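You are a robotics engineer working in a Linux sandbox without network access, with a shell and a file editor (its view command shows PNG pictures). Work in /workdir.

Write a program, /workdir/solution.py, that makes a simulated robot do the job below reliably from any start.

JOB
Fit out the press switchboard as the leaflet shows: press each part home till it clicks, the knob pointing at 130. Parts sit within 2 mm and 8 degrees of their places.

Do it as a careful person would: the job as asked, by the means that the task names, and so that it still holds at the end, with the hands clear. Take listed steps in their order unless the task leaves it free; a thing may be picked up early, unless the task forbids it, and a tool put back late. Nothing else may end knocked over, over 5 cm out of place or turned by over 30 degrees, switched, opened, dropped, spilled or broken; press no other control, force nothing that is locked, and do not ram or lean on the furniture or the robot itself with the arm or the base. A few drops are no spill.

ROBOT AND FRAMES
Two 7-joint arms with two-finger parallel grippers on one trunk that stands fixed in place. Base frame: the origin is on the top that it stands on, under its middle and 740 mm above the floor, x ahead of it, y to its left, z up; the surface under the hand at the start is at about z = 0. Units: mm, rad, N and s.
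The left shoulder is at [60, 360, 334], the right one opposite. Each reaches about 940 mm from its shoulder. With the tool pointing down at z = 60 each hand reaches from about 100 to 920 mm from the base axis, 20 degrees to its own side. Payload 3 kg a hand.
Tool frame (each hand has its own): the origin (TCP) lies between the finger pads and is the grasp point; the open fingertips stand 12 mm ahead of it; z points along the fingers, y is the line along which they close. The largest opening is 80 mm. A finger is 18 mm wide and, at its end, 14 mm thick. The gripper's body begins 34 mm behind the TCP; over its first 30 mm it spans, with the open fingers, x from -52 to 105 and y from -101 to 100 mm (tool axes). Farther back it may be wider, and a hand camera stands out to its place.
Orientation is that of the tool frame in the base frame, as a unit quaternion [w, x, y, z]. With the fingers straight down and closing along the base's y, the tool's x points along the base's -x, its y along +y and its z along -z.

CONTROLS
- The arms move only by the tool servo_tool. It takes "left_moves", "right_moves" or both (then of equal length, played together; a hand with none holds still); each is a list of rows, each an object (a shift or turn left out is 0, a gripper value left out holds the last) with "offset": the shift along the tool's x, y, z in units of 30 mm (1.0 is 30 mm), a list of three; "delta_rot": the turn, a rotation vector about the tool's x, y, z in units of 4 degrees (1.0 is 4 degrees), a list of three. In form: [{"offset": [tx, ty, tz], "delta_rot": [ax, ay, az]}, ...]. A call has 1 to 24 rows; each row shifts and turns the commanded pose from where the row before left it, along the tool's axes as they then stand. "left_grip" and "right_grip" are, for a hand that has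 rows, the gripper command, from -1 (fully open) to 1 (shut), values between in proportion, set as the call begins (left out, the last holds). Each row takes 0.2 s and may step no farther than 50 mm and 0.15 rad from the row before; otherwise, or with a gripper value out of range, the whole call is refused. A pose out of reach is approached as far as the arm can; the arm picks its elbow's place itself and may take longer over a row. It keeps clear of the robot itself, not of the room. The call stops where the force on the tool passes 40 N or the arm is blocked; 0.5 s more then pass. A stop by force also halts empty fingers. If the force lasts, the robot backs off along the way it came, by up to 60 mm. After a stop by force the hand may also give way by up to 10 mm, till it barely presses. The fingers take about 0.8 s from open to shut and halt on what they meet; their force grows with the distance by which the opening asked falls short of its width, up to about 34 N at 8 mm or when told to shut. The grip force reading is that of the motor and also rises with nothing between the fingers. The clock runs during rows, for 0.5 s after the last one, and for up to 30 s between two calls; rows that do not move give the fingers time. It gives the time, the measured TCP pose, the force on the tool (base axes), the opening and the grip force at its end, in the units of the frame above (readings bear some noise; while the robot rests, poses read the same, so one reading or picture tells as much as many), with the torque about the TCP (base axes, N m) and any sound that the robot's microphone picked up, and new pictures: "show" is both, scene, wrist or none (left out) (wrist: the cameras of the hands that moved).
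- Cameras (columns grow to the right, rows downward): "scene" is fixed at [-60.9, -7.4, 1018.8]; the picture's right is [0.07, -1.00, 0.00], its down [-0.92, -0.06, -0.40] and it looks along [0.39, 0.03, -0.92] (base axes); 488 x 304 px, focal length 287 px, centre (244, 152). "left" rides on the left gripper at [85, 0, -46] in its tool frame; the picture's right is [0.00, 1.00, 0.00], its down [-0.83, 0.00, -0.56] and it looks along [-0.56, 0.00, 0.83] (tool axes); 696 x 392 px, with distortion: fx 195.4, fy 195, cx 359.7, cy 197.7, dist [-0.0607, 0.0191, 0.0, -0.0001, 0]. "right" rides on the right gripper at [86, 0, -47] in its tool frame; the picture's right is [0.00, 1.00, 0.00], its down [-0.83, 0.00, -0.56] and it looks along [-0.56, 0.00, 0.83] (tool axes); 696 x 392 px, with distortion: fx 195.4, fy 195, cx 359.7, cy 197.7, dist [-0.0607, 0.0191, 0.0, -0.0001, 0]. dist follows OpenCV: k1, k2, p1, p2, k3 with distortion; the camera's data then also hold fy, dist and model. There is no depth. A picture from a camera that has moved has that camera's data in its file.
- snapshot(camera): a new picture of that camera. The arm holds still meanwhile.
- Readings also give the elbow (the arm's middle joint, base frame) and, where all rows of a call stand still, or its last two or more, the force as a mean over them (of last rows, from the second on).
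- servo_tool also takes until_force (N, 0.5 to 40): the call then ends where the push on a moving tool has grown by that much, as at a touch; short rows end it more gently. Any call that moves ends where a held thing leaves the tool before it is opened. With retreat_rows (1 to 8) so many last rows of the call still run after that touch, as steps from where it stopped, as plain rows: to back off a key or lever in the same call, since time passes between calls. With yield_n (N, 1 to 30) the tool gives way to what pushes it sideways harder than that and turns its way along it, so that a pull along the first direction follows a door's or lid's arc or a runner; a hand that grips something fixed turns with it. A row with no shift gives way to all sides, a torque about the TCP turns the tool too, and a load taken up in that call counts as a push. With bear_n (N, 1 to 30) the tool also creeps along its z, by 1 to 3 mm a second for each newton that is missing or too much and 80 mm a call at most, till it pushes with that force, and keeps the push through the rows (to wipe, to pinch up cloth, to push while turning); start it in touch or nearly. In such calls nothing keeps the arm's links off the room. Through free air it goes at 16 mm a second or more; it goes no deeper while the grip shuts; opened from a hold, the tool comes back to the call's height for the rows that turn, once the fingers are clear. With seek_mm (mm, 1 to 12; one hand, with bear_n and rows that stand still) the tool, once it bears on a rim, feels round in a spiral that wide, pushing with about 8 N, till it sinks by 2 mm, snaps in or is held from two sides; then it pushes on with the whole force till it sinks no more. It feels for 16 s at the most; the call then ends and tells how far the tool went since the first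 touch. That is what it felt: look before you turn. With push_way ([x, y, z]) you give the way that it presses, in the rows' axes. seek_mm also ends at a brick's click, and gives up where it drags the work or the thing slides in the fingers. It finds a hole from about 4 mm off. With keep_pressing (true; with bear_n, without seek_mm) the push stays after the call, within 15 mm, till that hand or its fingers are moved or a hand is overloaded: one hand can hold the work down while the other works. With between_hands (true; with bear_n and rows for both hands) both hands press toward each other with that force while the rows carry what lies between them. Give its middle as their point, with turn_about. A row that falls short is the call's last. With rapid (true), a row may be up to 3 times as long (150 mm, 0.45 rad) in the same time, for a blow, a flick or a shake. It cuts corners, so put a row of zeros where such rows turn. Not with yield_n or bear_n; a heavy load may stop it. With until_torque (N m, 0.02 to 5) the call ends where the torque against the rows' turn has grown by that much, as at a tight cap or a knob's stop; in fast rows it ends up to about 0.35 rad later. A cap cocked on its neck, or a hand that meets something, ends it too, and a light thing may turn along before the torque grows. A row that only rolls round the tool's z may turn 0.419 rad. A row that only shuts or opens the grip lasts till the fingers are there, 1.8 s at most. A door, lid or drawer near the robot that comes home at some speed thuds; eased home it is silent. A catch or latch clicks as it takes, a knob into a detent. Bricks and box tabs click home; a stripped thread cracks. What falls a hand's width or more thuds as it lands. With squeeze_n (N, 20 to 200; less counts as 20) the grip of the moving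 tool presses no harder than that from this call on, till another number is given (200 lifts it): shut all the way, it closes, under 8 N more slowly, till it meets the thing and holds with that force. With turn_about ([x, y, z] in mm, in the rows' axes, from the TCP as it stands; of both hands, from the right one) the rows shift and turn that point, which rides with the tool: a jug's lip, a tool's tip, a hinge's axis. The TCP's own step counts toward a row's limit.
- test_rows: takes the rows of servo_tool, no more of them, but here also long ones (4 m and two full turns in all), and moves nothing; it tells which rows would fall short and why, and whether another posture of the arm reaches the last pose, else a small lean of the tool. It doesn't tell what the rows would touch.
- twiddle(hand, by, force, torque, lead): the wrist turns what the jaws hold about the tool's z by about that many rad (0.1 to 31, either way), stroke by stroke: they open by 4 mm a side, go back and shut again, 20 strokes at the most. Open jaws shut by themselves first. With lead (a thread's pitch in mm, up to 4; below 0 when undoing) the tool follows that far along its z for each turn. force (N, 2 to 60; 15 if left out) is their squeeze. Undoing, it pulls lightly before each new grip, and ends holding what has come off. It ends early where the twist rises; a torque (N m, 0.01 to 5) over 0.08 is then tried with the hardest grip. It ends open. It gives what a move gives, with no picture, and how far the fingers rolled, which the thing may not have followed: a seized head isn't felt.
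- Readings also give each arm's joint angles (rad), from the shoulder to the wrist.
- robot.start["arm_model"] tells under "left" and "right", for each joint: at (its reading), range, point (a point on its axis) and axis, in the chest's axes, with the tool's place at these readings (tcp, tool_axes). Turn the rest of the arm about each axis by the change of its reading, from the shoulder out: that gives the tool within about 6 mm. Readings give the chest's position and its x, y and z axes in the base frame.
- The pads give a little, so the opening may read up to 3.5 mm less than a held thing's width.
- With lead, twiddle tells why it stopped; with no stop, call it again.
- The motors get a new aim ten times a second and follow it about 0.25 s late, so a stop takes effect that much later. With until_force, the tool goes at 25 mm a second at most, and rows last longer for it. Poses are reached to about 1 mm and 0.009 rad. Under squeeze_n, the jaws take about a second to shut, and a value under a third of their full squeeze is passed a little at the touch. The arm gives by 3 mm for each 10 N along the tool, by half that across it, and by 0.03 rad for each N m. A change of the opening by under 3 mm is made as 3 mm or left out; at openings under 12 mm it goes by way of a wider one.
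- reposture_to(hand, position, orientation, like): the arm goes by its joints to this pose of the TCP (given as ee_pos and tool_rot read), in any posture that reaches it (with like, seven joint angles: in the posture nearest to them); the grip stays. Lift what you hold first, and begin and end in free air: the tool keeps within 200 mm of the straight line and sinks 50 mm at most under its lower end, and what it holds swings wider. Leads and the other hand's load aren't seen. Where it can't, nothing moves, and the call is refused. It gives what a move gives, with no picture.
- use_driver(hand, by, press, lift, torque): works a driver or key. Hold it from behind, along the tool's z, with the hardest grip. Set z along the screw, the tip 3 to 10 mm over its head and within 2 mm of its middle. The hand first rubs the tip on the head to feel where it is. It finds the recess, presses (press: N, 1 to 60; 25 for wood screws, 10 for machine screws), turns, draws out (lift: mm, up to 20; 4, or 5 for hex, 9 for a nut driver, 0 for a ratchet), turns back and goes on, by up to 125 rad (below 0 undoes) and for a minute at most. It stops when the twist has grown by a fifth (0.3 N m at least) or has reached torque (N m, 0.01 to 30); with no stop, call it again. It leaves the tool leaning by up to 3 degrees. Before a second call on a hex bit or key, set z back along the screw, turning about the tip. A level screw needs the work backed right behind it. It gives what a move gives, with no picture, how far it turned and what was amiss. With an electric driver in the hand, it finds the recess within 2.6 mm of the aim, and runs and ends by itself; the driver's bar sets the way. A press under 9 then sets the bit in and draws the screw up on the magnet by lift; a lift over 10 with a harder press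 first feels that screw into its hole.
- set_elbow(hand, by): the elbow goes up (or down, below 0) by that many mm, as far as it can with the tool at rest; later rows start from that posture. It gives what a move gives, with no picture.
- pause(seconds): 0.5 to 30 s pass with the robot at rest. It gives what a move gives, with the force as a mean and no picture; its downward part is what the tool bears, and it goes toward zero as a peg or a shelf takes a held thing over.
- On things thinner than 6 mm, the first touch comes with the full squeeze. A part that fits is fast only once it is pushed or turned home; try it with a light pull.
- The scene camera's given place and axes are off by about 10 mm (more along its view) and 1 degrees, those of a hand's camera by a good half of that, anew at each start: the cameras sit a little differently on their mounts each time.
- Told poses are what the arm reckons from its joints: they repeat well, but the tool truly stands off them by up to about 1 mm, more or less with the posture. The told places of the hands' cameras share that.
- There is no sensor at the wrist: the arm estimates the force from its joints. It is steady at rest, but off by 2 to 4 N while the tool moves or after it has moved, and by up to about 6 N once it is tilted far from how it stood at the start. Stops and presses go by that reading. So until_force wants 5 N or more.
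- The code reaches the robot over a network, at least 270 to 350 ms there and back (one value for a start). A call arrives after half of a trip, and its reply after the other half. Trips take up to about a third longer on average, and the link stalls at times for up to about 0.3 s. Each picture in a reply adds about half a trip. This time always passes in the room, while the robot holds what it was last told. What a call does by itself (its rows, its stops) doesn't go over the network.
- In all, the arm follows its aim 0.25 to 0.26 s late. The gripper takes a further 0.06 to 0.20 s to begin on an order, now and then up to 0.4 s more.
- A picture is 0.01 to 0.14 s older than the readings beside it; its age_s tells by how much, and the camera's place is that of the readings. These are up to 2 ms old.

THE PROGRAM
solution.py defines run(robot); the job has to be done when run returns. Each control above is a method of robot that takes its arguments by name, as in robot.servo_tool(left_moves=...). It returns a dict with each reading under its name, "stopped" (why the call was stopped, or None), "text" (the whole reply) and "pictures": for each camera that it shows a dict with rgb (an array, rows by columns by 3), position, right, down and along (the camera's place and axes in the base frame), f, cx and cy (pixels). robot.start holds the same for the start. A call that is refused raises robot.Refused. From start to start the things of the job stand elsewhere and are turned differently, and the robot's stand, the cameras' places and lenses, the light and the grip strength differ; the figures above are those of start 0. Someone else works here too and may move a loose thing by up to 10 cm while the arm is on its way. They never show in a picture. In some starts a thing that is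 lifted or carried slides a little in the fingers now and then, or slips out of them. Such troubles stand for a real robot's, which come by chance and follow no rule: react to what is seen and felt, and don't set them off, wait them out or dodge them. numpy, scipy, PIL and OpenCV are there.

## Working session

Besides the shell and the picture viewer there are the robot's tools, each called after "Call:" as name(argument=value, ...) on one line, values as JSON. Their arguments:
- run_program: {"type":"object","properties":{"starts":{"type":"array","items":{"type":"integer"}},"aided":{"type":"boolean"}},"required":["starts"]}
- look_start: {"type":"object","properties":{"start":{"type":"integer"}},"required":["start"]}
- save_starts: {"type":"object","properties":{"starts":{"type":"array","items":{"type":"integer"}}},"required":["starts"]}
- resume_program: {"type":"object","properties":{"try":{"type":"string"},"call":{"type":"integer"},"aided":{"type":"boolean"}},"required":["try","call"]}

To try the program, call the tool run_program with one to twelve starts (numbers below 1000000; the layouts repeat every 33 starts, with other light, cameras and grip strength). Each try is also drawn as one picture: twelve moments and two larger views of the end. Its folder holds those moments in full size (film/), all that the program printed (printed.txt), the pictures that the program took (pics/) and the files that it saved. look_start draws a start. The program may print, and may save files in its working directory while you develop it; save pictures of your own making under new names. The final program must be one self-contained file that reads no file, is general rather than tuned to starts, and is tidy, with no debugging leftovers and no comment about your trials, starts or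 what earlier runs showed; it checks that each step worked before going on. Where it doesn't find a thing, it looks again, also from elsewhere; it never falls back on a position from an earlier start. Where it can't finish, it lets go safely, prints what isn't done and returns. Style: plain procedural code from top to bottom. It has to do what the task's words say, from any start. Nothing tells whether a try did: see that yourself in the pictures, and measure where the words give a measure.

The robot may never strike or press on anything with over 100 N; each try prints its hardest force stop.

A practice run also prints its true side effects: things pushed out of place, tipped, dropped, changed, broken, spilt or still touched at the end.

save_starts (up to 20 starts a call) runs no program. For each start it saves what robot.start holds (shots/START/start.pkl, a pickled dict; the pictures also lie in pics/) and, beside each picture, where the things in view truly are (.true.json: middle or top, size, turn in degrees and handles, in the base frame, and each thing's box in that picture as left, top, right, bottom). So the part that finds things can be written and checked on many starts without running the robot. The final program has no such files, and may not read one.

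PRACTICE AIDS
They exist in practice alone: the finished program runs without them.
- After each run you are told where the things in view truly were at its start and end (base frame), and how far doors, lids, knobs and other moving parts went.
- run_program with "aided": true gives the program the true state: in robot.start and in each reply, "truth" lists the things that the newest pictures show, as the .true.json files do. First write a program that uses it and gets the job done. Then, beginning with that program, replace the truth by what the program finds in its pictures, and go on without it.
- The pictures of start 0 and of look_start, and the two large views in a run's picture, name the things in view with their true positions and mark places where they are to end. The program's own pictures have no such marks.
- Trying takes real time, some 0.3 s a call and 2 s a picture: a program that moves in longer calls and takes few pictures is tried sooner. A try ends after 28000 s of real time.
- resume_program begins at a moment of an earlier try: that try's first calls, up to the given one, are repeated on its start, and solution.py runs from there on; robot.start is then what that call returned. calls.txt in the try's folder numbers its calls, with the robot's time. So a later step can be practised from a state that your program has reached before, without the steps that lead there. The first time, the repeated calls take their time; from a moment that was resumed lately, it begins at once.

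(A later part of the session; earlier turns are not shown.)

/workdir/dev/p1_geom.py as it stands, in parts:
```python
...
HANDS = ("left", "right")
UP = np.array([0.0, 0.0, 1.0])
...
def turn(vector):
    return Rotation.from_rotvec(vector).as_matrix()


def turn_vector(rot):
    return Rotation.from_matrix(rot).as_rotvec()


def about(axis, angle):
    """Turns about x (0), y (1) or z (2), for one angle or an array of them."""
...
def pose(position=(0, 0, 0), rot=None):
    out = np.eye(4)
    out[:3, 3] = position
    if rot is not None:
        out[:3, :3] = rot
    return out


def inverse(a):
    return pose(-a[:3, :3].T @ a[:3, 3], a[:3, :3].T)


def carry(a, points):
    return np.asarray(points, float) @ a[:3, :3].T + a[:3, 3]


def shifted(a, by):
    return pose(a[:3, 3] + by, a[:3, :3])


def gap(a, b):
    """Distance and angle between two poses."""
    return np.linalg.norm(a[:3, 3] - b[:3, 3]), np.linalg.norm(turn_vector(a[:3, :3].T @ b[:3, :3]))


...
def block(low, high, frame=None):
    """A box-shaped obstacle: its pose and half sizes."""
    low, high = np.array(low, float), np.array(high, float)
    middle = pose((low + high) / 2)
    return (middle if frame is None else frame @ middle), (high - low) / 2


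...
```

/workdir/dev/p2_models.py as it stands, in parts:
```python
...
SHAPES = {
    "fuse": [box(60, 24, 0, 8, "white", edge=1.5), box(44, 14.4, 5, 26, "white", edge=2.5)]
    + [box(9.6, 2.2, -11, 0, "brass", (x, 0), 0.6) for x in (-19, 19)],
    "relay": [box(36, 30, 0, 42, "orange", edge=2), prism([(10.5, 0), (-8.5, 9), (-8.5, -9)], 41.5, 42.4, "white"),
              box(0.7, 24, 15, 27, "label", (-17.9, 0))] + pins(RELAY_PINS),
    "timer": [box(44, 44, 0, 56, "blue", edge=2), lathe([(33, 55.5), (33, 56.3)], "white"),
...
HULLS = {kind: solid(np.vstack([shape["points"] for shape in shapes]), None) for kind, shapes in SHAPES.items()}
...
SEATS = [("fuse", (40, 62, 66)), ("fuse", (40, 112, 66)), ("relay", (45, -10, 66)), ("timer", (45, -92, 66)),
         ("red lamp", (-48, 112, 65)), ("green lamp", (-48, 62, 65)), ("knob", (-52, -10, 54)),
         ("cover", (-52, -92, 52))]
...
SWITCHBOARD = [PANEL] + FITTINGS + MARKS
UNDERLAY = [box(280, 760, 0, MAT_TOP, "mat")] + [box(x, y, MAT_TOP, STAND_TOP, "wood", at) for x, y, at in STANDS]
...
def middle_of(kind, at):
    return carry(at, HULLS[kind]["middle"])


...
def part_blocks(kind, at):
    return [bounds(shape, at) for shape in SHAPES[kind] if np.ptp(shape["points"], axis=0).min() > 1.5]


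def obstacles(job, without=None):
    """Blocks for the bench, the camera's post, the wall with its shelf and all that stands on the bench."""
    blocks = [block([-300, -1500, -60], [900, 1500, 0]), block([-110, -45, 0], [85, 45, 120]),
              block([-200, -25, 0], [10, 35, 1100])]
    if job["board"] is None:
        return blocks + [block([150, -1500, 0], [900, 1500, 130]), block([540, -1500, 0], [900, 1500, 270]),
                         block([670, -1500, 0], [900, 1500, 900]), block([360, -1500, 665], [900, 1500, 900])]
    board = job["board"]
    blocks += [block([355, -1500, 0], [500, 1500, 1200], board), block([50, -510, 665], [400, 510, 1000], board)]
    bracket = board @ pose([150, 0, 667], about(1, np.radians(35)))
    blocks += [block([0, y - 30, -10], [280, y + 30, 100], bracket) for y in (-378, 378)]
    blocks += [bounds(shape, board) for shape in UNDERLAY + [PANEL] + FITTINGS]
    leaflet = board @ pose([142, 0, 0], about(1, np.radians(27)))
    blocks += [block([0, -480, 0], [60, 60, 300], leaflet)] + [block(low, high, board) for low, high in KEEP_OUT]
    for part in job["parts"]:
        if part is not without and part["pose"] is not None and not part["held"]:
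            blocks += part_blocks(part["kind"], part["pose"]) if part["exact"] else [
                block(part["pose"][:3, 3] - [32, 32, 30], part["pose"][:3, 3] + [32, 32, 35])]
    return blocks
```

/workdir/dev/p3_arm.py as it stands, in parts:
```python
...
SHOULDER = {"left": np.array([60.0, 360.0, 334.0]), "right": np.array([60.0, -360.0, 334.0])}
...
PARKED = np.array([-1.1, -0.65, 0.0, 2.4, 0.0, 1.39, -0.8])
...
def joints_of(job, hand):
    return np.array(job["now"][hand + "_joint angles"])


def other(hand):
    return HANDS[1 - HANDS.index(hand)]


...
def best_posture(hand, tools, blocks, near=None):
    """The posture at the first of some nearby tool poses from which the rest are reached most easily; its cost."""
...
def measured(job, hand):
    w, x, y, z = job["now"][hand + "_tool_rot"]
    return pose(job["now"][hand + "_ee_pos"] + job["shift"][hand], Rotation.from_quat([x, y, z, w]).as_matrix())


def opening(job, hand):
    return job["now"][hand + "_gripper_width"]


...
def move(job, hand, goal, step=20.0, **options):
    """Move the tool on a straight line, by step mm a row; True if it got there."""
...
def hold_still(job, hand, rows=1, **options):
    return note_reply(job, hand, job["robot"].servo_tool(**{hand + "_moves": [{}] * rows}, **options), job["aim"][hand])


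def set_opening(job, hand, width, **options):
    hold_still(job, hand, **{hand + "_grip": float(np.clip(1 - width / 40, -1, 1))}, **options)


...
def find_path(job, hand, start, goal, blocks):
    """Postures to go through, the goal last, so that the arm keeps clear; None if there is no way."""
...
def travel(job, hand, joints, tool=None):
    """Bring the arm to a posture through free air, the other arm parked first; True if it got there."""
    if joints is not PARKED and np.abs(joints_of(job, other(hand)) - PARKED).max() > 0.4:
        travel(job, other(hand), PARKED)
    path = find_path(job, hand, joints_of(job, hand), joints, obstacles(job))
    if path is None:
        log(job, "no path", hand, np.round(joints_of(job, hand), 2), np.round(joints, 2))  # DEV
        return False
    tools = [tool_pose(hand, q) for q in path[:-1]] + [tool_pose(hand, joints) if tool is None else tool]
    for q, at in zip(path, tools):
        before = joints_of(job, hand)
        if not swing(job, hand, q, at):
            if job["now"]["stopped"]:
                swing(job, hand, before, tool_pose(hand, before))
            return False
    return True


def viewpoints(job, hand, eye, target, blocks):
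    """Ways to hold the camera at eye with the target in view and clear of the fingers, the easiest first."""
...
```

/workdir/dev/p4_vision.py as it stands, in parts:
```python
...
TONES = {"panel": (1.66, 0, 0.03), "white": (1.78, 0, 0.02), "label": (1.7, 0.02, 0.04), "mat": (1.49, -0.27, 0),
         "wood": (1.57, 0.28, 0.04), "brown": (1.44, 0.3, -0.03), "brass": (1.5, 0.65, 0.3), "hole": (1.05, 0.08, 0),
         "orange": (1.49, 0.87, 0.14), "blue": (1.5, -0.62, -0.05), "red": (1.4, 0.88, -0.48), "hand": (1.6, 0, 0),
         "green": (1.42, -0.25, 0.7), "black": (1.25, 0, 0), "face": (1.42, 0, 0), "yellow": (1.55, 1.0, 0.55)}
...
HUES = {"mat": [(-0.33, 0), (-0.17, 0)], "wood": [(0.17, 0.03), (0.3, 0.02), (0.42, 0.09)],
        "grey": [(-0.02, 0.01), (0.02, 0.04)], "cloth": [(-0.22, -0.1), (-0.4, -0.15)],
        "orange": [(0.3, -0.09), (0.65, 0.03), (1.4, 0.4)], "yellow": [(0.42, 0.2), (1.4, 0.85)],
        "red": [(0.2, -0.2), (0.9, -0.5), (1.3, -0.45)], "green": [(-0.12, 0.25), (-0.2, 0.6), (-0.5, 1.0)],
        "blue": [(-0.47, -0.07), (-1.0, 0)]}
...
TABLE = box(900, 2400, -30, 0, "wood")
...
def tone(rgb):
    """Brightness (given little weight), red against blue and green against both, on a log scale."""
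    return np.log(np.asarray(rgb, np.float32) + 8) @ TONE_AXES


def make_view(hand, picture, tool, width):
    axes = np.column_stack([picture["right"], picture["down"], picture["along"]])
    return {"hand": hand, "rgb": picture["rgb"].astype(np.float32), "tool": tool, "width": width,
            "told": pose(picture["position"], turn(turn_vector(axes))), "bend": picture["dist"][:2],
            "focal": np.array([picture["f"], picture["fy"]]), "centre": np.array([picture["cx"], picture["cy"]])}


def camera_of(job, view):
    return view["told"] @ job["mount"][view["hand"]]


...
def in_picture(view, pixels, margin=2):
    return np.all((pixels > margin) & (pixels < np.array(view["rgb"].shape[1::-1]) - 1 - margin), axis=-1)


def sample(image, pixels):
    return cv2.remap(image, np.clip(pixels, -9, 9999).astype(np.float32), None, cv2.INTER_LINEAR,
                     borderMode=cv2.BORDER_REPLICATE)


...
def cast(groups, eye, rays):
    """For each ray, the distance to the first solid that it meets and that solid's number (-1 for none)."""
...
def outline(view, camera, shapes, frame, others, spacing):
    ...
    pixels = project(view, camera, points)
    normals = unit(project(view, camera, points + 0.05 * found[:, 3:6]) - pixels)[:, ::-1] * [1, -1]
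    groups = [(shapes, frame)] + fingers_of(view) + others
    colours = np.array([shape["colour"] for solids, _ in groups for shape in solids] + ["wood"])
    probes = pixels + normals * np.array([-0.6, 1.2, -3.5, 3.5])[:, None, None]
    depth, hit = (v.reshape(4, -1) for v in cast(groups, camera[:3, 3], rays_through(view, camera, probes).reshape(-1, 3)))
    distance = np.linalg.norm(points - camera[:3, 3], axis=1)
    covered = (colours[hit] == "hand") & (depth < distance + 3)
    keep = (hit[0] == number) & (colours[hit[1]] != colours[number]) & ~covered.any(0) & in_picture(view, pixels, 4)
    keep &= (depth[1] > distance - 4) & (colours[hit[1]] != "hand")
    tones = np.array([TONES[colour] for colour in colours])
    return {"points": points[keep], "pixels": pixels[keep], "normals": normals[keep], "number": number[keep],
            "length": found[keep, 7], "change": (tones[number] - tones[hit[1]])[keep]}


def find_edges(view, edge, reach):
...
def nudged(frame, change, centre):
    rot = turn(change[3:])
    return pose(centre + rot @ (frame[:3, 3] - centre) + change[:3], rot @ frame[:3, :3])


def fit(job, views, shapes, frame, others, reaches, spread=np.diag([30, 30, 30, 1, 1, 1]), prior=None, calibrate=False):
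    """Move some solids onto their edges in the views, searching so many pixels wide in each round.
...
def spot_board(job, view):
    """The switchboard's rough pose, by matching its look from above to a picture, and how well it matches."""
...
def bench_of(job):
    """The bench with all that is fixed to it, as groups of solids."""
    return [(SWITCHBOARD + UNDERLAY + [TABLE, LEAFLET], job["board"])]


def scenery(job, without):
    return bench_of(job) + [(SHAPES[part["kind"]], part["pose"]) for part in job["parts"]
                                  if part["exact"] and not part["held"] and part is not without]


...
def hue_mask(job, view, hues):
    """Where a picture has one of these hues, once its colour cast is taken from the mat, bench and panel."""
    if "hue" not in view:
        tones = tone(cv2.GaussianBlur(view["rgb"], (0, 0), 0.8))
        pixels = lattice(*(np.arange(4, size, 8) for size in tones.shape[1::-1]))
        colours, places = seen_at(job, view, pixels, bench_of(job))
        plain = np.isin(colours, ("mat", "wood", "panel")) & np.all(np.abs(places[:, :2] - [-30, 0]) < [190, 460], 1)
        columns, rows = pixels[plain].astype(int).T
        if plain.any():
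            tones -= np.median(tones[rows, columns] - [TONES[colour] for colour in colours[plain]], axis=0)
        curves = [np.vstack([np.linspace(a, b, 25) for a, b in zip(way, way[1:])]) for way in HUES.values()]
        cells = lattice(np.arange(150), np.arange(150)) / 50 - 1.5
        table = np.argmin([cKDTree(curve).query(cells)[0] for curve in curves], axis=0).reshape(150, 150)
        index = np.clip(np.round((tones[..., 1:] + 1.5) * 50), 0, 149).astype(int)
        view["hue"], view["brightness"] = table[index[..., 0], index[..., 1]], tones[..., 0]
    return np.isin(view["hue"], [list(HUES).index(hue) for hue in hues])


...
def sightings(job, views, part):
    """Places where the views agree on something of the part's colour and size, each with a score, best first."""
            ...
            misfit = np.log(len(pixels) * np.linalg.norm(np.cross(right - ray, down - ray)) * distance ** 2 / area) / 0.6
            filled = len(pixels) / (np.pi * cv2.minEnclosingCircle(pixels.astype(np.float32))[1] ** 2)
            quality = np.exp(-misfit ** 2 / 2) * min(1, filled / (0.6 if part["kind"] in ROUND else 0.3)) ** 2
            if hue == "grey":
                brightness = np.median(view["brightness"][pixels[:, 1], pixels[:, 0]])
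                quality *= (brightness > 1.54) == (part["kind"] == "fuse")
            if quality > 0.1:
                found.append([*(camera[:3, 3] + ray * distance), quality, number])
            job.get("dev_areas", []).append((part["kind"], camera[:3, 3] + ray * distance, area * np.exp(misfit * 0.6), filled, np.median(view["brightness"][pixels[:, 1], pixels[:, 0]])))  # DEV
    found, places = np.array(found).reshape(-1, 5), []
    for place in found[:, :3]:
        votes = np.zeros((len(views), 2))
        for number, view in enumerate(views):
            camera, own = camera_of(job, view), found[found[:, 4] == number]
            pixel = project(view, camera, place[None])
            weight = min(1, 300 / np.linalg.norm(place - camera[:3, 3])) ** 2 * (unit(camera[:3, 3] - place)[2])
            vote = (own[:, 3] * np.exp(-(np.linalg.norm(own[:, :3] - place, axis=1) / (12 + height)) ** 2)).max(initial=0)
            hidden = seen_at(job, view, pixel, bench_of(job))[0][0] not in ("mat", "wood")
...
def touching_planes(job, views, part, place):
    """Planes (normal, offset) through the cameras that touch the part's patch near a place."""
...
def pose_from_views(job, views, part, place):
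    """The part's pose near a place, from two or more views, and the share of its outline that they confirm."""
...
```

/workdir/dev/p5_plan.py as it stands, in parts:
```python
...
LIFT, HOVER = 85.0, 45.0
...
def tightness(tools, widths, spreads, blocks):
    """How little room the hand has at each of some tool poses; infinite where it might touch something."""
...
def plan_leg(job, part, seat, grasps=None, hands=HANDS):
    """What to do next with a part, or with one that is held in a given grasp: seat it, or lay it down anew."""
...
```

```bash
cd /workdir && python - <<'E'
p='dev/p2_models.py'; s=open(p).read()
a=s.index('    for part in job["parts"]:\n        if part is not without and part["pose"]')
s=s[:a]+'''    for part in job["parts"]:
        if part is not without and part["pose"] is not None:
            blocks += part_blocks(part["kind"], part["pose"])
    return blocks


def airspace(job):
    """The obstacles for moves through the air: also a layer in which a loose part might lie anywhere."""
    return obstacles(job) + [block([-300, -1500, -60], [900, 1500, 75])]
'''
open(p,'w').write(s)
p='dev/p3_arm.py'; s=open(p).read()
s=s.replace('path = find_path(job, hand, joints_of(job, hand), joints, obstacles(job))','path = find_path(job, hand, joints_of(job, hand), joints, airspace(job))')
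open(p,'w').write(s)
p='dev/p4_vision.py'; s=open(p).read()
s=s.replace('''if part["exact"] and not part["held"] and part is not without]''','''if part["pose"] is not None and part is not without]''')
s=s.replace('''"length": found[keep, 7], "change": (tones[number] - tones[hit[1]])[keep]}''','''"length": found[keep, 7], "change": (tones[number] - behind)[keep]}''')
s=s.replace('''    tones = np.array([TONES[colour] for colour in colours])
''','''    tones = np.array([TONES[colour] for colour in colours])
    behind = tones[hit[1]]
    if len(points):
        behind = np.where(hit[1][:, None] < 0, tone(sample(view["rgb"], (pixels + 6 * normals)[None])[0]), behind)
''')
s=s.replace('''    keep = (hit[0] == number) & (colours[hit[1]] != colours[number]) & ~covered.any(0) & in_picture(view, pixels, 4)
''','''    keep = (hit[0] == number) & (colours[hit[1]] != colours[number]) & ~covered.any(0) & in_picture(view, pixels, 4)
''')
s=s.replace('''        view["hue"], view["brightness"] = table[index[..., 0], index[..., 1]], tones[..., 0]
''','''        view["hue"], view["brightness"] = table[index[..., 0], index[..., 1]], tones[..., 0]
        view["hue"][(view["hue"] == list(HUES).index("cloth")) & (view["brightness"] > 1.5)] = list(HUES).index("blue")
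''')
s=s.replace('''            job.get("dev_areas", []).append((part["kind"], camera[:3, 3] + ray * distance, area * np.exp(misfit * 0.6), filled, np.median(view["brightness"][pixels[:, 1], pixels[:, 0]])))  # DEV
''','')
a=s.index('def make_view'); b=s.index('def camera_of')
s=s[:a]+'''def told_camera(picture):
    axes = np.column_stack([picture["right"], picture["down"], picture["along"]])
    return pose(picture["position"], turn(turn_vector(axes)))


def take_view(job, hand):
    picture = job["robot"].snapshot(camera=hand)["pictures"][hand]
    told = shifted(told_camera(picture), job["shift"][hand])
    view = {"hand": hand, "rgb": picture["rgb"].astype(np.float32), "told": told, "tool": told @ job["camera to tool"][hand],
            "width": opening(job, hand), "bend": picture["dist"][:2],
            "focal": np.array([picture["f"], picture["fy"]]), "centre": np.array([picture["cx"], picture["cy"]])}
    keep_view(job, view)  # DEV
    return view


'''+s[b:]
open(p,'w').write(s)
E
cat > dev/devtools.py <<'E'


import pickle, time as _time  # DEV
np.set_printoptions(precision=1, suppress=True, linewidth=170)  # DEV
NAMES = {'fuse': 'fuse', 'relay': 'relay', 'timer': 'timer', 'red lamp': 'red pilot', 'green lamp': 'green pilot', 'knob': 'knob', 'cover': 'cover'}  # DEV
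def log(job, *words):  # DEV
    with open("log.txt", "a") as f: print("[%.0f|%.0f|v%d]" % (job["now"]["time"], _time.process_time(), job.get("count", 0)), *words, file=f)  # DEV
def keep_view(job, view):  # DEV
    job["count"] = job.get("count", 0) + 1  # DEV
    with open("views.pkl", "ab") as f: pickle.dump(({**view, "rgb": view["rgb"].astype(np.uint8)}, {k: job[k] for k in ("board", "mount", "shift", "held", "now", "aim", "camera to tool")} | {"parts": [{k: v for k, v in p.items() if k != "views"} for p in job["parts"]], "now": {k: v for k, v in job["now"].items() if k != "pictures"}}), f)  # DEV
def brief(a, b):  # DEV
    return "%s %s" % (a[:3, 3] - b[:3, 3], np.degrees(turn_vector(a[:3, :3] @ b[:3, :3].T)))  # DEV
def describe(job, w):  # DEV
    f = lambda t: '%s%.0f' % ('c' if t[2, 0] < 0 else 'b', np.degrees(np.arccos(-t[2, 2]))) if t is not None else '-'  # DEV
    if not w: return "none"  # DEV
    b = w['target'] @ w['grasp']['tool']  # DEV
    s = '%s w%.0f cost %.1f %s>%s az%.0f' % (w['hand'], w['grasp']['width'], w['cost'], f(w['pick']), f(b), np.degrees(np.arctan2(-b[1, 2], -b[0, 2])))  # DEV
    return s + (' lay %s %s THEN %s' % (carry(inverse(job['board']), w['target'][:3, 3]).round(), -w['target'][2, :3], describe(job, w['onward'])) if 'onward' in w else '')  # DEV
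E
cat > dev/p6_task.py <<'E'


# ---------------------------------------------------------------- looking round

# Where the camera is held and what it is turned to, in the switchboard's frame, for the left hand; mirrored for the right.
BOARD_VIEWS = [((-40, 250, 300), (-20, 220, 0)), ((0, 130, 220), (20, 10, 60)), ((-110, 0, 220), (10, 0, 60)),
               ((90, 20, 230), (20, 20, 60)), ((0, -120, 230), (20, 0, 60))]
SEARCH_VIEWS = [[((-40, 300, 300), (-40, 290, 0)), ((-140, 110, 280), (-100, 130, 0))],
                [((60, 370, 250), (40, 380, 0)), ((-170, 350, 250), (-170, 350, 0)), ((70, 150, 260), (80, 130, 0))],
                [((-60, 520, 330), (-60, 520, 0)), ((-220, 170, 330), (-250, 170, 0)), ((120, 240, 300), (200, 220, 0))]]


def look(job, hand, eye, target):
    """A view from a place toward a target; None if the hand can't get there."""
    for _, joints, tool in viewpoints(job, hand, np.array(eye, float), target, airspace(job))[:3]:
        if travel(job, hand, joints, tool):
            return take_view(job, hand)
    return None


def look_on_board(job, hand, side, eye, target):
    mirror = [1, 1 if side == "left" else -1, 1]
    return look(job, hand, *carry(job["board"], np.array([eye, target]) * mirror))


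def calibrate(job, hand, views):
    """Fit the hand camera's mount and the switchboard's pose to views all round it; the pose, or None."""
    board = job["board"]
    level = pose(board[:3, 3] * [1, 1, 0], about(2, turn_vector(board[:3, :3])[2]))
    views += filter(None, (look_on_board(job, hand, hand, *places) for places in BOARD_VIEWS))
    share = 0
    for count in range(1, len(views) + 1):
        board, share, _ = fit(job, views[:count], SWITCHBOARD, board, [(UNDERLAY + [TABLE], board)],
                              (12, 8, 5, 3) if count < len(views) else (8, 5, 3, 2, 2),
                              np.diag([20, 20, 3, 0.003, 0.003, 0.1]), level, calibrate=True)
    log(job, "calibrated", hand, len(views), "%.2f" % share, board[:3, 3], job["mount"][hand][:3, 3])  # DEV
    return board if share > 0.3 else None


def find_board(job):
    """Find the switchboard and bring both hands' reckoning into line with it; the views taken, or None."""
    for hand, y in (("right", -220), ("left", 150), ("right", -480), ("left", 400), ("right", -50)):
        job["board"], job["mount"][hand] = None, pose()
        views = list(filter(None, [look(job, hand, [300, y, 450], [365, y, 0])]))
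        board, match = spot_board(job, views[0]) if views else (None, 0)
        if match > 0.5:
            job["board"] = board
            job["board"] = calibrate(job, hand, views)
        if job["board"] is not None:
            break
    else:
        return None
    hand, more = other(hand), []
    board = calibrate(job, hand, more)
    if board is None:
        job["hands"] = [other(hand)]
        return views
    shift = job["shift"][hand] = job["board"][:3, 3] - board[:3, 3]
    job["aim"][hand] = shifted(job["aim"][hand], shift)
    return views + [{**view, "told": shifted(view["told"], shift), "tool": shifted(view["tool"], shift)} for view in more]


def close_ups(job, place):
    """Views of a place from different sides, one after the other, by the hand that gets round it more easily."""
    blocks, bench, choices = airspace(job), bench_of(job), []
    for hand in job["hands"]:
        ways = []
        for angle in np.arange(8) * np.pi / 4:
            for slope, distance in ((0.6, 160), (0.35, 200)):
                back = about(2, angle) @ about(1, slope) @ UP
                hidden = cast(bench, place + back * distance, -back[None])[0][0] < distance - 25
                found = [] if hidden else viewpoints(job, hand, place + back * distance, place, blocks)
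                if found:
                    ways.append((found[0][0] + 4 * (0.6 - slope), angle, *found[0][1:]))
                    break
        order = []
        while ways:
            order.append(min(ways, key=lambda way: way[0] + 8 * max([np.cos(way[1] - taken[1]) for taken in order] + [0])))
            ways = [way for way in ways if way is not order[-1]]
        parked = np.abs(joints_of(job, hand) - PARKED).max() < 0.4
        choices.append((sum(way[0] for way in order[:3]) + 6 * max(0, 4 - len(order)) + 3 * parked, hand, order))
    _, hand, order = min(choices, key=lambda choice: choice[0])
    for _, _, joints, tool in order:
        if travel(job, hand, joints, tool):
            yield take_view(job, hand)


def measure(job, part, place):
    """Take the part's exact pose from close views of a place; False if it isn't there."""
    views = []
    for view in close_ups(job, place):
        views.append(view)
        if len(views) == 1 and not touching_planes(job, views, part, place):
            break
        if len(views) >= (4 if part["kind"] == "knob" else 3):
            at, share = pose_from_views(job, views, part, place)
            log(job, "measured", part["kind"], view["hand"], "%.2f" % share, at is not None and (carry(inverse(job["board"]), middle_of(part["kind"], at)), -at[2, :3], job["dev"]))  # DEV
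            if share > 0.27:
                part["pose"] = at
                return True
            if share < 0.15 or len(views) > 4:
                break
    return False


def search_views(job, stage):
    views = []
    for side in sorted(HANDS, key=lambda hand: -np.abs(joints_of(job, hand) - PARKED).max()):
        for places in SEARCH_VIEWS[stage]:
            views += [look_on_board(job, side, side, *places) or look_on_board(job, other(side), side, *places)]
    return list(filter(None, views))


def find_parts(job, needed, views=()):
    """Measure every loose part whose pose isn't known, looking farther and farther for those of the needed kind."""
    views = list(views)
    for part in job["parts"]:
        if part["pose"] is None and part["last seen"] is not None:
            measure(job, part, part["last seen"])
        part["last seen"] = None
    for stage in range(len(SEARCH_VIEWS) + 1):
        lost = [part for part in job["parts"] if part["pose"] is None]
        if not lost or (stage > 1 and all(part["kind"] != needed for part in lost)):
            return
        if stage < len(SEARCH_VIEWS) and (stage or not views):
            views += search_views(job, stage)
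        elif stage:
            views = search_views(job, 0) + search_views(job, 1)
        for part in lost:
            places = [place for score, place in sightings(job, views, part)[:2 + stage] if score > 0.06]
            log(job, "sightings", part["kind"], [carry(inverse(job["board"]), place)[:2] for place in places])  # DEV
            any(measure(job, part, place) for place in places)


def forget(part):
    if part["pose"] is not None:
        part["last seen"], part["pose"] = middle_of(part["kind"], part["pose"]), None


def still_there(job, view, part):
    """The part's pose as a new view shows it; None if the view shows that it has been moved."""
    at, share, evidence = fit(job, [view], SHAPES[part["kind"]], part["pose"], scenery(job, part), (4, 2, 2),
                              np.diag([1.5, 1.5, 0.3, 0.005, 0.005, 0.02]))
    log(job, "  still", part["kind"], "%.2f %.0f" % (share, evidence), brief(at, part["pose"]))  # DEV
    if (share < 0.2 and evidence < -8) or gap(at, part["pose"])[0] > 5:
        return None
    return at if share > 0.25 else part["pose"]


# ---------------------------------------------------------------- handling the parts

def reach(job, hand, tool, height):
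    """Bring the tool to a height over a pose, in a posture from which it can go straight down to it."""
    above = shifted(tool, height * UP)
    for near in (joints_of(job, hand), None, PARKED):
        joints = best_posture(hand, [above, tool], obstacles(job), near)[0]
        if joints is None or job["now"]["stopped"] and job["held"][hand] and not holding(job, hand):
            return False
        if travel(job, hand, joints, above):
            return True
    return False


def holding(job, hand):
    return abs(opening(job, hand) - job["held"][hand]) < 0.25 * job["held"][hand]


def settle(job, hand, goal):
    """Take out what is left of the tool's distance from a goal."""
    miss = goal[:3, 3] - measured(job, hand)[:3, 3]
    if 0.35 < np.linalg.norm(miss) < 4:
        move(job, hand, shifted(job["aim"][hand], miss))


def rise(job, hand, height):
    return move(job, hand, shifted(job["aim"][hand], height * UP), 15)


def pick(job, part, leg):
    """Take the part as planned, unless it or a neighbour has been moved; True if it is in the hand."""
    hand, grasp, tool = leg["hand"], leg["grasp"], leg["pick"]
    set_opening(job, hand, grasp["spread"])
    if not reach(job, hand, tool, LIFT):
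        job["failed"].append((hand, tool))
        return False
    view = take_view(job, hand)
    near = [thing for thing in job["parts"] if thing["pose"] is not None and not thing["seated"]
            and gap(thing["pose"], tool)[0] < 200]
    poses = [still_there(job, view, thing) for thing in near]
    for thing, at in zip(near, poses):
        if at is None and not thing["doubted"]:
            forget(thing)
        elif at is not None and thing is part:
            tool = at @ inverse(part["pose"]) @ tool
        thing["doubted"] = at is None
    if any(thing["pose"] is None for thing in near):
        return False
    forget(part)
    move(job, hand, shifted(tool, 40 * UP), until_force=15)
    if not job["now"]["stopped"]:
        move(job, hand, tool, 8, until_force=15)
    log(job, "  at pick", brief(measured(job, hand), tool), job["now"]["stopped"], job["now"][hand + "_force"])  # DEV
    if gap(measured(job, hand), tool)[0] < 3:
        settle(job, hand, tool)
        set_opening(job, hand, 0)
        log(job, "  gripped", opening(job, hand), grasp["width"], job["now"][hand + "_force"])  # DEV
        if abs(opening(job, hand) - grasp["width"]) < 3 + 0.12 * grasp["width"]:
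            job["held"][hand] = opening(job, hand)
            rise(job, hand, LIFT)
            return True
        set_opening(job, hand, grasp["spread"])
    job["failed"].append((hand, tool))
    move(job, hand, shifted(tool, LIFT * UP), 15)
    return False


def seen_in_hand(job, view, part, expected):
    """The tool's pose in the held part's frame, from a view; None if the part can't be made out."""
    kind, at, axes = part["kind"], view["tool"] @ inverse(expected), view["tool"][:3, :3]
    others, results = scenery(job, part), []
    for wide, shifts, turns in ((1, [0], [0]), (4, (-6, 0, 6), (-0.3, 0, 0.3))):
        spread = np.kron(np.eye(2), axes) * ([1.5 * wide, 0.3, 1.5 * wide, 0.01 * wide, 0.04 * wide, 0.01 * wide])
        for x, z, angle in itertools.product(shifts, shifts, turns):
            start = nudged(at, np.concatenate([axes @ [x, 0, z], axes[:, 1] * angle]), view["tool"][:3, 3])
            results.append(fit(job, [view], SHAPES[kind], start, others, (6, 4, 2, 2), spread, at))
        best = max(results, key=lambda result: result[2])
        log(job, "  in hand", "%.2f %.0f" % best[1:], brief(inverse(view["tool"]) @ best[0], inverse(expected)))  # DEV
        if best[1] > (0.35 if wide == 1 else 0.22):
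            return inverse(best[0]) @ view["tool"]
    return None


def board_correction(job, view, part, grasp):
    """The small move that takes the switchboard from its known pose to where this view shows it."""
    others = [(UNDERLAY + [TABLE], job["board"]), (SHAPES[part["kind"]], view["tool"] @ inverse(grasp))] + scenery(job, part)[1:]
    board, share, _ = fit(job, [view], SWITCHBOARD, job["board"], others, (3, 2, 2), np.diag([0.7, 0.7, 0.4, 0.001, 0.001, 0.003]))
    log(job, "  board", "%.2f" % share, brief(board, job["board"]))  # DEV
    return board @ inverse(job["board"]) if share > 0.3 else pose()


def clicked(job):
    return any(word in sound for sound in job["heard"] for word in ("snap", "click"))


def push_in(job, hand, kind, tool):
    """Feel the held part into its socket and press it; how far it then stands above its seat."""
    lead = shifted(tool, (19 if kind == "cover" else 14) * UP)
    move(job, hand, lead, 10, until_force=15)
    settle(job, hand, lead)
    log(job, "  at lead", brief(measured(job, hand), lead), job["now"]["stopped"])  # DEV
    hold_still(job, hand, 10, bear_n=25, seek_mm=4, push_way=(-tool[2, :3]).tolist())
    job["aim"][hand] = measured(job, hand)
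    log(job, "  pushed", brief(measured(job, hand), tool), job["heard"], job["now"]["stopped"], job["now"]["text"][-330:].replace("\n", " / "))  # DEV
    return (measured(job, hand)[:3, 3] - tool[:3, 3])[2]


def press_home(job, part):
    """Press on the top of a part that stands in its socket with the closed fingertips."""
    top = carry(part["pose"], [0, 0, HULLS[part["kind"]]["points"][:, 2].max() + 12])
    tools = np.array([pose(top, about(2, yaw) @ about(0, np.pi)) for yaw in np.arange(24) * np.pi / 12])
    blocks = obstacles(job, part)
    room = tightness(tools, np.zeros(len(tools)), np.zeros(len(tools)), blocks)
    costs = [(cost + best_posture(hand, [shifted(tool, HOVER * UP), tool], blocks)[1], hand, k)
             for hand in job["hands"] for k, (tool, cost) in enumerate(zip(tools, room)) if np.isfinite(cost)]
    for _, hand, k in sorted(costs)[:3]:
        set_opening(job, hand, 0)
        if reach(job, hand, tools[k], HOVER):
            move(job, hand, shifted(tools[k], 12 * UP), 10, until_force=15)
            hold_still(job, hand, 20, bear_n=30)
            log(job, "  pressed", brief(measured(job, hand), tools[k]), job["heard"], job["now"]["stopped"])  # DEV
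            job["aim"][hand] = measured(job, hand)
            rise(job, hand, HOVER + 20)
            return


def let_go(job, hand, spread, height):
    set_opening(job, hand, spread)
    job["held"][hand] = None
    rise(job, hand, height)


def deliver(job, part, seat, leg):
    """Carry the held part to its target, and seat it or lay it down there; plan anew if it has slid in the hand."""
    hand, kind, grasp = leg["hand"], part["kind"], leg["grasp"].copy()
    for attempt in range(7):
        arrived = reach(job, hand, leg["target"] @ grasp["tool"], HOVER)
        if not holding(job, hand):
            break
        view = take_view(job, hand)
        seen = seen_in_hand(job, view, part, grasp["tool"])
        grasp["tool"] = grasp["tool"] if seen is None else seen
        tool = leg["target"] @ grasp["tool"]
        spread = grasp["width"] + 8 if leg["seated"] else grasp["spread"]
        roomy = np.isfinite(tightness(shifted(tool, 2.5 * UP)[None], grasp["width"][None], np.array([spread]), obstacles(job))[0])
        if arrived and roomy and not leg["seated"]:
            move(job, hand, shifted(tool, 0.5 * UP), 6, until_force=10)
            log(job, "  laid", brief(measured(job, hand), tool), job["now"]["stopped"])  # DEV
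            let_go(job, hand, spread, LIFT)
            part["last seen"] = middle_of(kind, leg["target"])
            return
        if arrived and roomy:
            job["heard"].clear()
            tool = board_correction(job, view, part, grasp["tool"]) @ tool
            proud = push_in(job, hand, kind, tool)
            if clicked(job) or proud < 6:
                let_go(job, hand, spread, HOVER + 20)
                part["pose"] = leg["target"]
                if not clicked(job):
                    press_home(job, part)
                part["seated"] = clicked(job)
                if not part["seated"]:
                    forget(part)
                return
            rise(job, hand, HOVER - proud)
            if attempt < 2:
                continue
        job["failed"].append((hand, tool))
        grasp["cost"] = 0
        part["pose"] = view["tool"] @ inverse(grasp["tool"])
        leg = plan_leg(job, part, seat, np.array([grasp]), [hand])
        part["pose"] = None
        log(job, "replan", describe(job, leg))  # DEV
        if not leg:
            break
    part["last seen"] = measured(job, hand)[:3, 3] * [1, 1, 0] + 25 * UP
    log(job, "lost", kind, opening(job, hand), job["now"]["stopped"])  # DEV
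    set_opening(job, hand, 80)
    job["held"][hand] = None


def fit_part(job, kind, seat):
    """Get a part of this kind into a seat; True once it has clicked home."""
    for _ in range(10):
        find_parts(job, kind)
        loose = [part for part in job["parts"] if part["kind"] == kind and part["pose"] is not None and not part["seated"]]
        legs = [(plan_leg(job, part, seat, hands=job["hands"]), part) for part in loose]
        log(job, "plans", kind, [describe(job, leg) for leg, _ in legs])  # DEV
        legs = [(leg, part) for leg, part in legs if leg]
        if not legs:
            return False
        leg, part = min(legs, key=lambda pair: pair[0]["cost"])
        if pick(job, part, leg):
            deliver(job, part, seat, leg)
        if part["seated"]:
            return True
    return False


def start_job(robot):
    job = {"robot": robot, "now": robot.start, "heard": [], "failed": [], "board": None, "hands": HANDS,
           "held": dict.fromkeys(HANDS), "shift": dict.fromkeys(HANDS, np.zeros(3)), "mount": dict.fromkeys(HANDS, pose()),
           "parts": [{"kind": kind, "pose": None, "last seen": None, "doubted": False, "seated": False} for kind, _ in SEATS]}
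    job["aim"] = {hand: measured(job, hand) for hand in HANDS}
    job["camera to tool"] = {hand: inverse(told_camera(robot.start["pictures"][hand])) @ job["aim"][hand] for hand in HANDS}
    return job


def run(robot):
    job = start_job(robot)
    for hand in HANDS:
        x, y, _ = job["aim"][hand][:3, 3]
        if x > 420:
            move(job, hand, pose([420, y + 0.35 * (SHOULDER[hand][1] - y), 370], job["aim"][hand][:3, :3]), 30)
    views = find_board(job)
    to_do = list(SEATS)
    if views:
        find_parts(job, to_do[0][0], views)
        while to_do and fit_part(job, *to_do[0]):
            to_do.pop(0)
    for hand in HANDS:
        travel(job, hand, PARKED)
    print("Not done: " + ", ".join(kind for kind, _ in to_do) if to_do else "All parts have clicked home.")
E
cat > dev/build.sh <<'E'
#!/bin/bash
cd /workdir/dev
if [ "$1" = final ]; then cat p1_geom.py p2_models.py p3_arm.py p4_vision.py p5_plan.py p6_task.py | grep -v '# DEV$' > ../solution.py
else cat p1_geom.py devtools.py p2_models.py p3_arm.py p4_vision.py p5_plan.py p6_task.py > ../solution.py; fi
python -m py_compile ../solution.py && wc -l ../solution.py
E
chmod +x dev/build.sh; dev/build.sh
```

```text
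1558 ../solution.py
```

Call:
run_program(starts=[17,2], aided=true)

```text
start 17: the program crashed; ended at 608 s after 287 calls; force stops 0; side effects: none; picture: runs/011_start17/film.png
truly, at the start (base frame, mm): fuse carrier middle [253.0, 285.0, 24.0], turned -101.0 degrees; fuse carrier middle [353.0, 226.0, 24.0], turned -2.0 degrees; heater relay middle [528.0, 144.0, 21.0], turned 0.0 degrees; press timer middle [349.0, 348.0, 34.0], turned 97.0 degrees; red pilot lamp middle [196.0, -247.0, 11.0], turned 171.0 degrees; green pilot lamp middle [310.0, -325.0, 23.0], turned -78.0 degrees; heat knob middle [262.0, -420.0, 10.0], turned 17.0 degrees; terminal cover middle [439.0, -247.0, 23.0], turned -63.0 degrees; switchboard leaflet middle [610.0, -220.0, 133.0], turned -90.0 degrees; blue work shorts middle [626.0, 320.0, 33.0], its own corners (two of the hem, then the upper outer ends) [[573.0, 328.0, 1.0], [578.0, 211.0, 1.0], [687.0, 197.0, 3.0], [714.0, 346.0, 3.0]], the middle of its top edge [642.0, 242.0, 1.0], 18% lying open; press switchboard middle [365.0, -20.0, 41.0], turned -90.0 degrees; electrical parts board middle [365.0, -20.0, 13.0], turned -90.0 degrees
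truly, at the end (base frame, mm): fuse carrier middle [406.0, 42.0, 74.0], turned 90.0 degrees; fuse carrier middle [386.0, -522.0, 12.0], turned -90.0 degrees; heater relay middle [528.0, 144.0, 21.0], turned 0.0 degrees; press timer middle [349.0, 348.0, 34.0], turned 96.0 degrees; red pilot lamp middle [196.0, -247.0, 11.0], turned 171.0 degrees; green pilot lamp middle [316.0, -324.0, 23.0], turned 3.0 degrees; heat knob middle [262.0, -420.0, 10.0], turned 17.0 degrees; terminal cover middle [439.0, -247.0, 23.0], turned -63.0 degrees; press switchboard middle [365.0, -20.0, 41.0], turned -90.0 degrees; electrical parts board middle [365.0, -20.0, 13.0], turned -90.0 degrees; blue work shorts middle [626.0, 320.0, 33.0], its own corners (two of the hem, then the upper outer ends) [[573.0, 328.0, 1.0], [578.0, 211.0, 1.0], [687.0, 197.0, 3.0], [714.0, 346.0, 3.0]], the middle of its top edge [642.0, 242.0, 1.0], 18% lying open; switchboard leaflet middle [610.0, -220.0, 133.0], turned -90.0 degrees
Traceback (most recent call last):
  File "solution.py", line 1554, in run
    while to_do and fit_part(job, *to_do[0]):
                    ~~~~~~~~^^^^^^^^^^^^^^^^
  File "solution.py", line 1520, in fit_part
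    find_parts(job, kind)
    ~~~~~~~~~~^^^^^^^^^^^
  File "solution.py", line 1318, in find_parts
    any(measure(job, part, place) for place in places)
    ~~~^^^^^^^^^^^^^^^^^^^^^^^^^^^^^^^^^^^^^^^^^^^^^^^
  File "solution.py", line 1318, in <genexpr>
    any(measure(job, part, place) for place in places)
        ~~~~~~~^^^^^^^^^^^^^^^^^^
  File "solution.py", line 1279, in measure
    if len(views) == 1 and not touching_planes(job, views, part, place):
                               ~~~~~~~~~~~~~~~^^^^^^^^^^^^^^^^^^^^^^^^^
  File "solution.py", line 891, in touching_planes
    normals = unit(sides - ((rays @ sides.T) / (rays @ ahead)[:, None]).max(0)[:, None] * ahead)
                           ~~~~~~~~~~~~~~~~~~~~~~~~~~~~~~~~~~~~~~~~~~~~~~~~^^^
ValueError: zero-size array to reduction operation maximum which has no identity

start 2: the program crashed; ended at 883 s after 510 calls; force stops 0; side effects: plug knob on the floor; picture: runs/011_start2/film.png
truly, at the start (base frame, mm): fuse carrier middle [303.0, -136.0, 24.0], turned 142.0 degrees; fuse carrier middle [207.0, -272.0, 14.0], turned 175.0 degrees; heater relay middle [362.0, -289.0, 27.0], turned -61.0 degrees; press timer middle [445.0, -108.0, 34.0], turned 73.0 degrees; red pilot lamp middle [161.0, -787.0, 11.0], turned 22.0 degrees; green pilot lamp middle [272.0, -739.0, 23.0], turned -75.0 degrees; heat knob middle [284.0, -844.0, 22.0], turned 106.0 degrees; terminal cover middle [399.0, -748.0, 23.0], turned 94.0 degrees; blue work shorts middle [626.0, -130.0, 33.0], its own corners (two of the hem, then the upper outer ends) [[574.0, -122.0, 1.0], [579.0, -239.0, 1.0], [687.0, -253.0, 3.0], [714.0, -104.0, 3.0]], the middle of its top edge [643.0, -208.0, 1.0], 18% lying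 open; press switchboard middle [365.0, -470.0, 41.0], turned -90.0 degrees; electrical parts board middle [365.0, -470.0, 13.0], turned -90.0 degrees; switchboard leaflet middle [627.0, -644.0, 133.0], turned -92.0 degrees
truly, at the end (base frame, mm): fuse carrier middle [406.0, -358.0, 74.0], turned 90.0 degrees; fuse carrier middle [406.0, -408.0, 74.0], turned 90.0 degrees; heater relay middle [410.0, -480.0, 82.0], turned -90.0 degrees; press timer middle [411.0, -563.0, 89.0], turned -90.0 degrees; red pilot lamp middle [317.0, -358.0, 70.0], turned -175.0 degrees; green pilot lamp middle [317.0, -408.0, 70.0], turned 116.0 degrees; heat knob middle [-1210.0, -1325.0, -724.0], turned 18.0 degrees; terminal cover middle [399.0, -748.0, 23.0], turned 94.0 degrees
Traceback (most recent call last):
  File "solution.py", line 1554, in run
    while to_do and fit_part(job, *to_do[0]):
                    ~~~~~~~~^^^^^^^^^^^^^^^^
  File "solution.py", line 1520, in fit_part
    find_parts(job, kind)
    ~~~~~~~~~~^^^^^^^^^^^
  File "solution.py", line 1318, in find_parts
    any(measure(job, part, place) for place in places)
    ~~~^^^^^^^^^^^^^^^^^^^^^^^^^^^^^^^^^^^^^^^^^^^^^^^
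  File "solution.py", line 1318, in <genexpr>
    any(measure(job, part, place) for place in places)
        ~~~~~~~^^^^^^^^^^^^^^^^^^
  File "solution.py", line 1279, in measure
    if len(views) == 1 and not touching_planes(job, views, part, place):
                               ~~~~~~~~~~~~~~~^^^^^^^^^^^^^^^^^^^^^^^^^
  File "solution.py", line 891, in touching_planes
    normals = unit(sides - ((rays @ sides.T) / (rays @ ahead)[:, None]).max(0)[:, None] * ahead)
                           ~~~~~~~~~~~~~~~~~~~~~~~~~~~~~~~~~~~~~~~~~~~~~~~~^^^
ValueError: zero-size array to reduction operation maximum which has no identity
```

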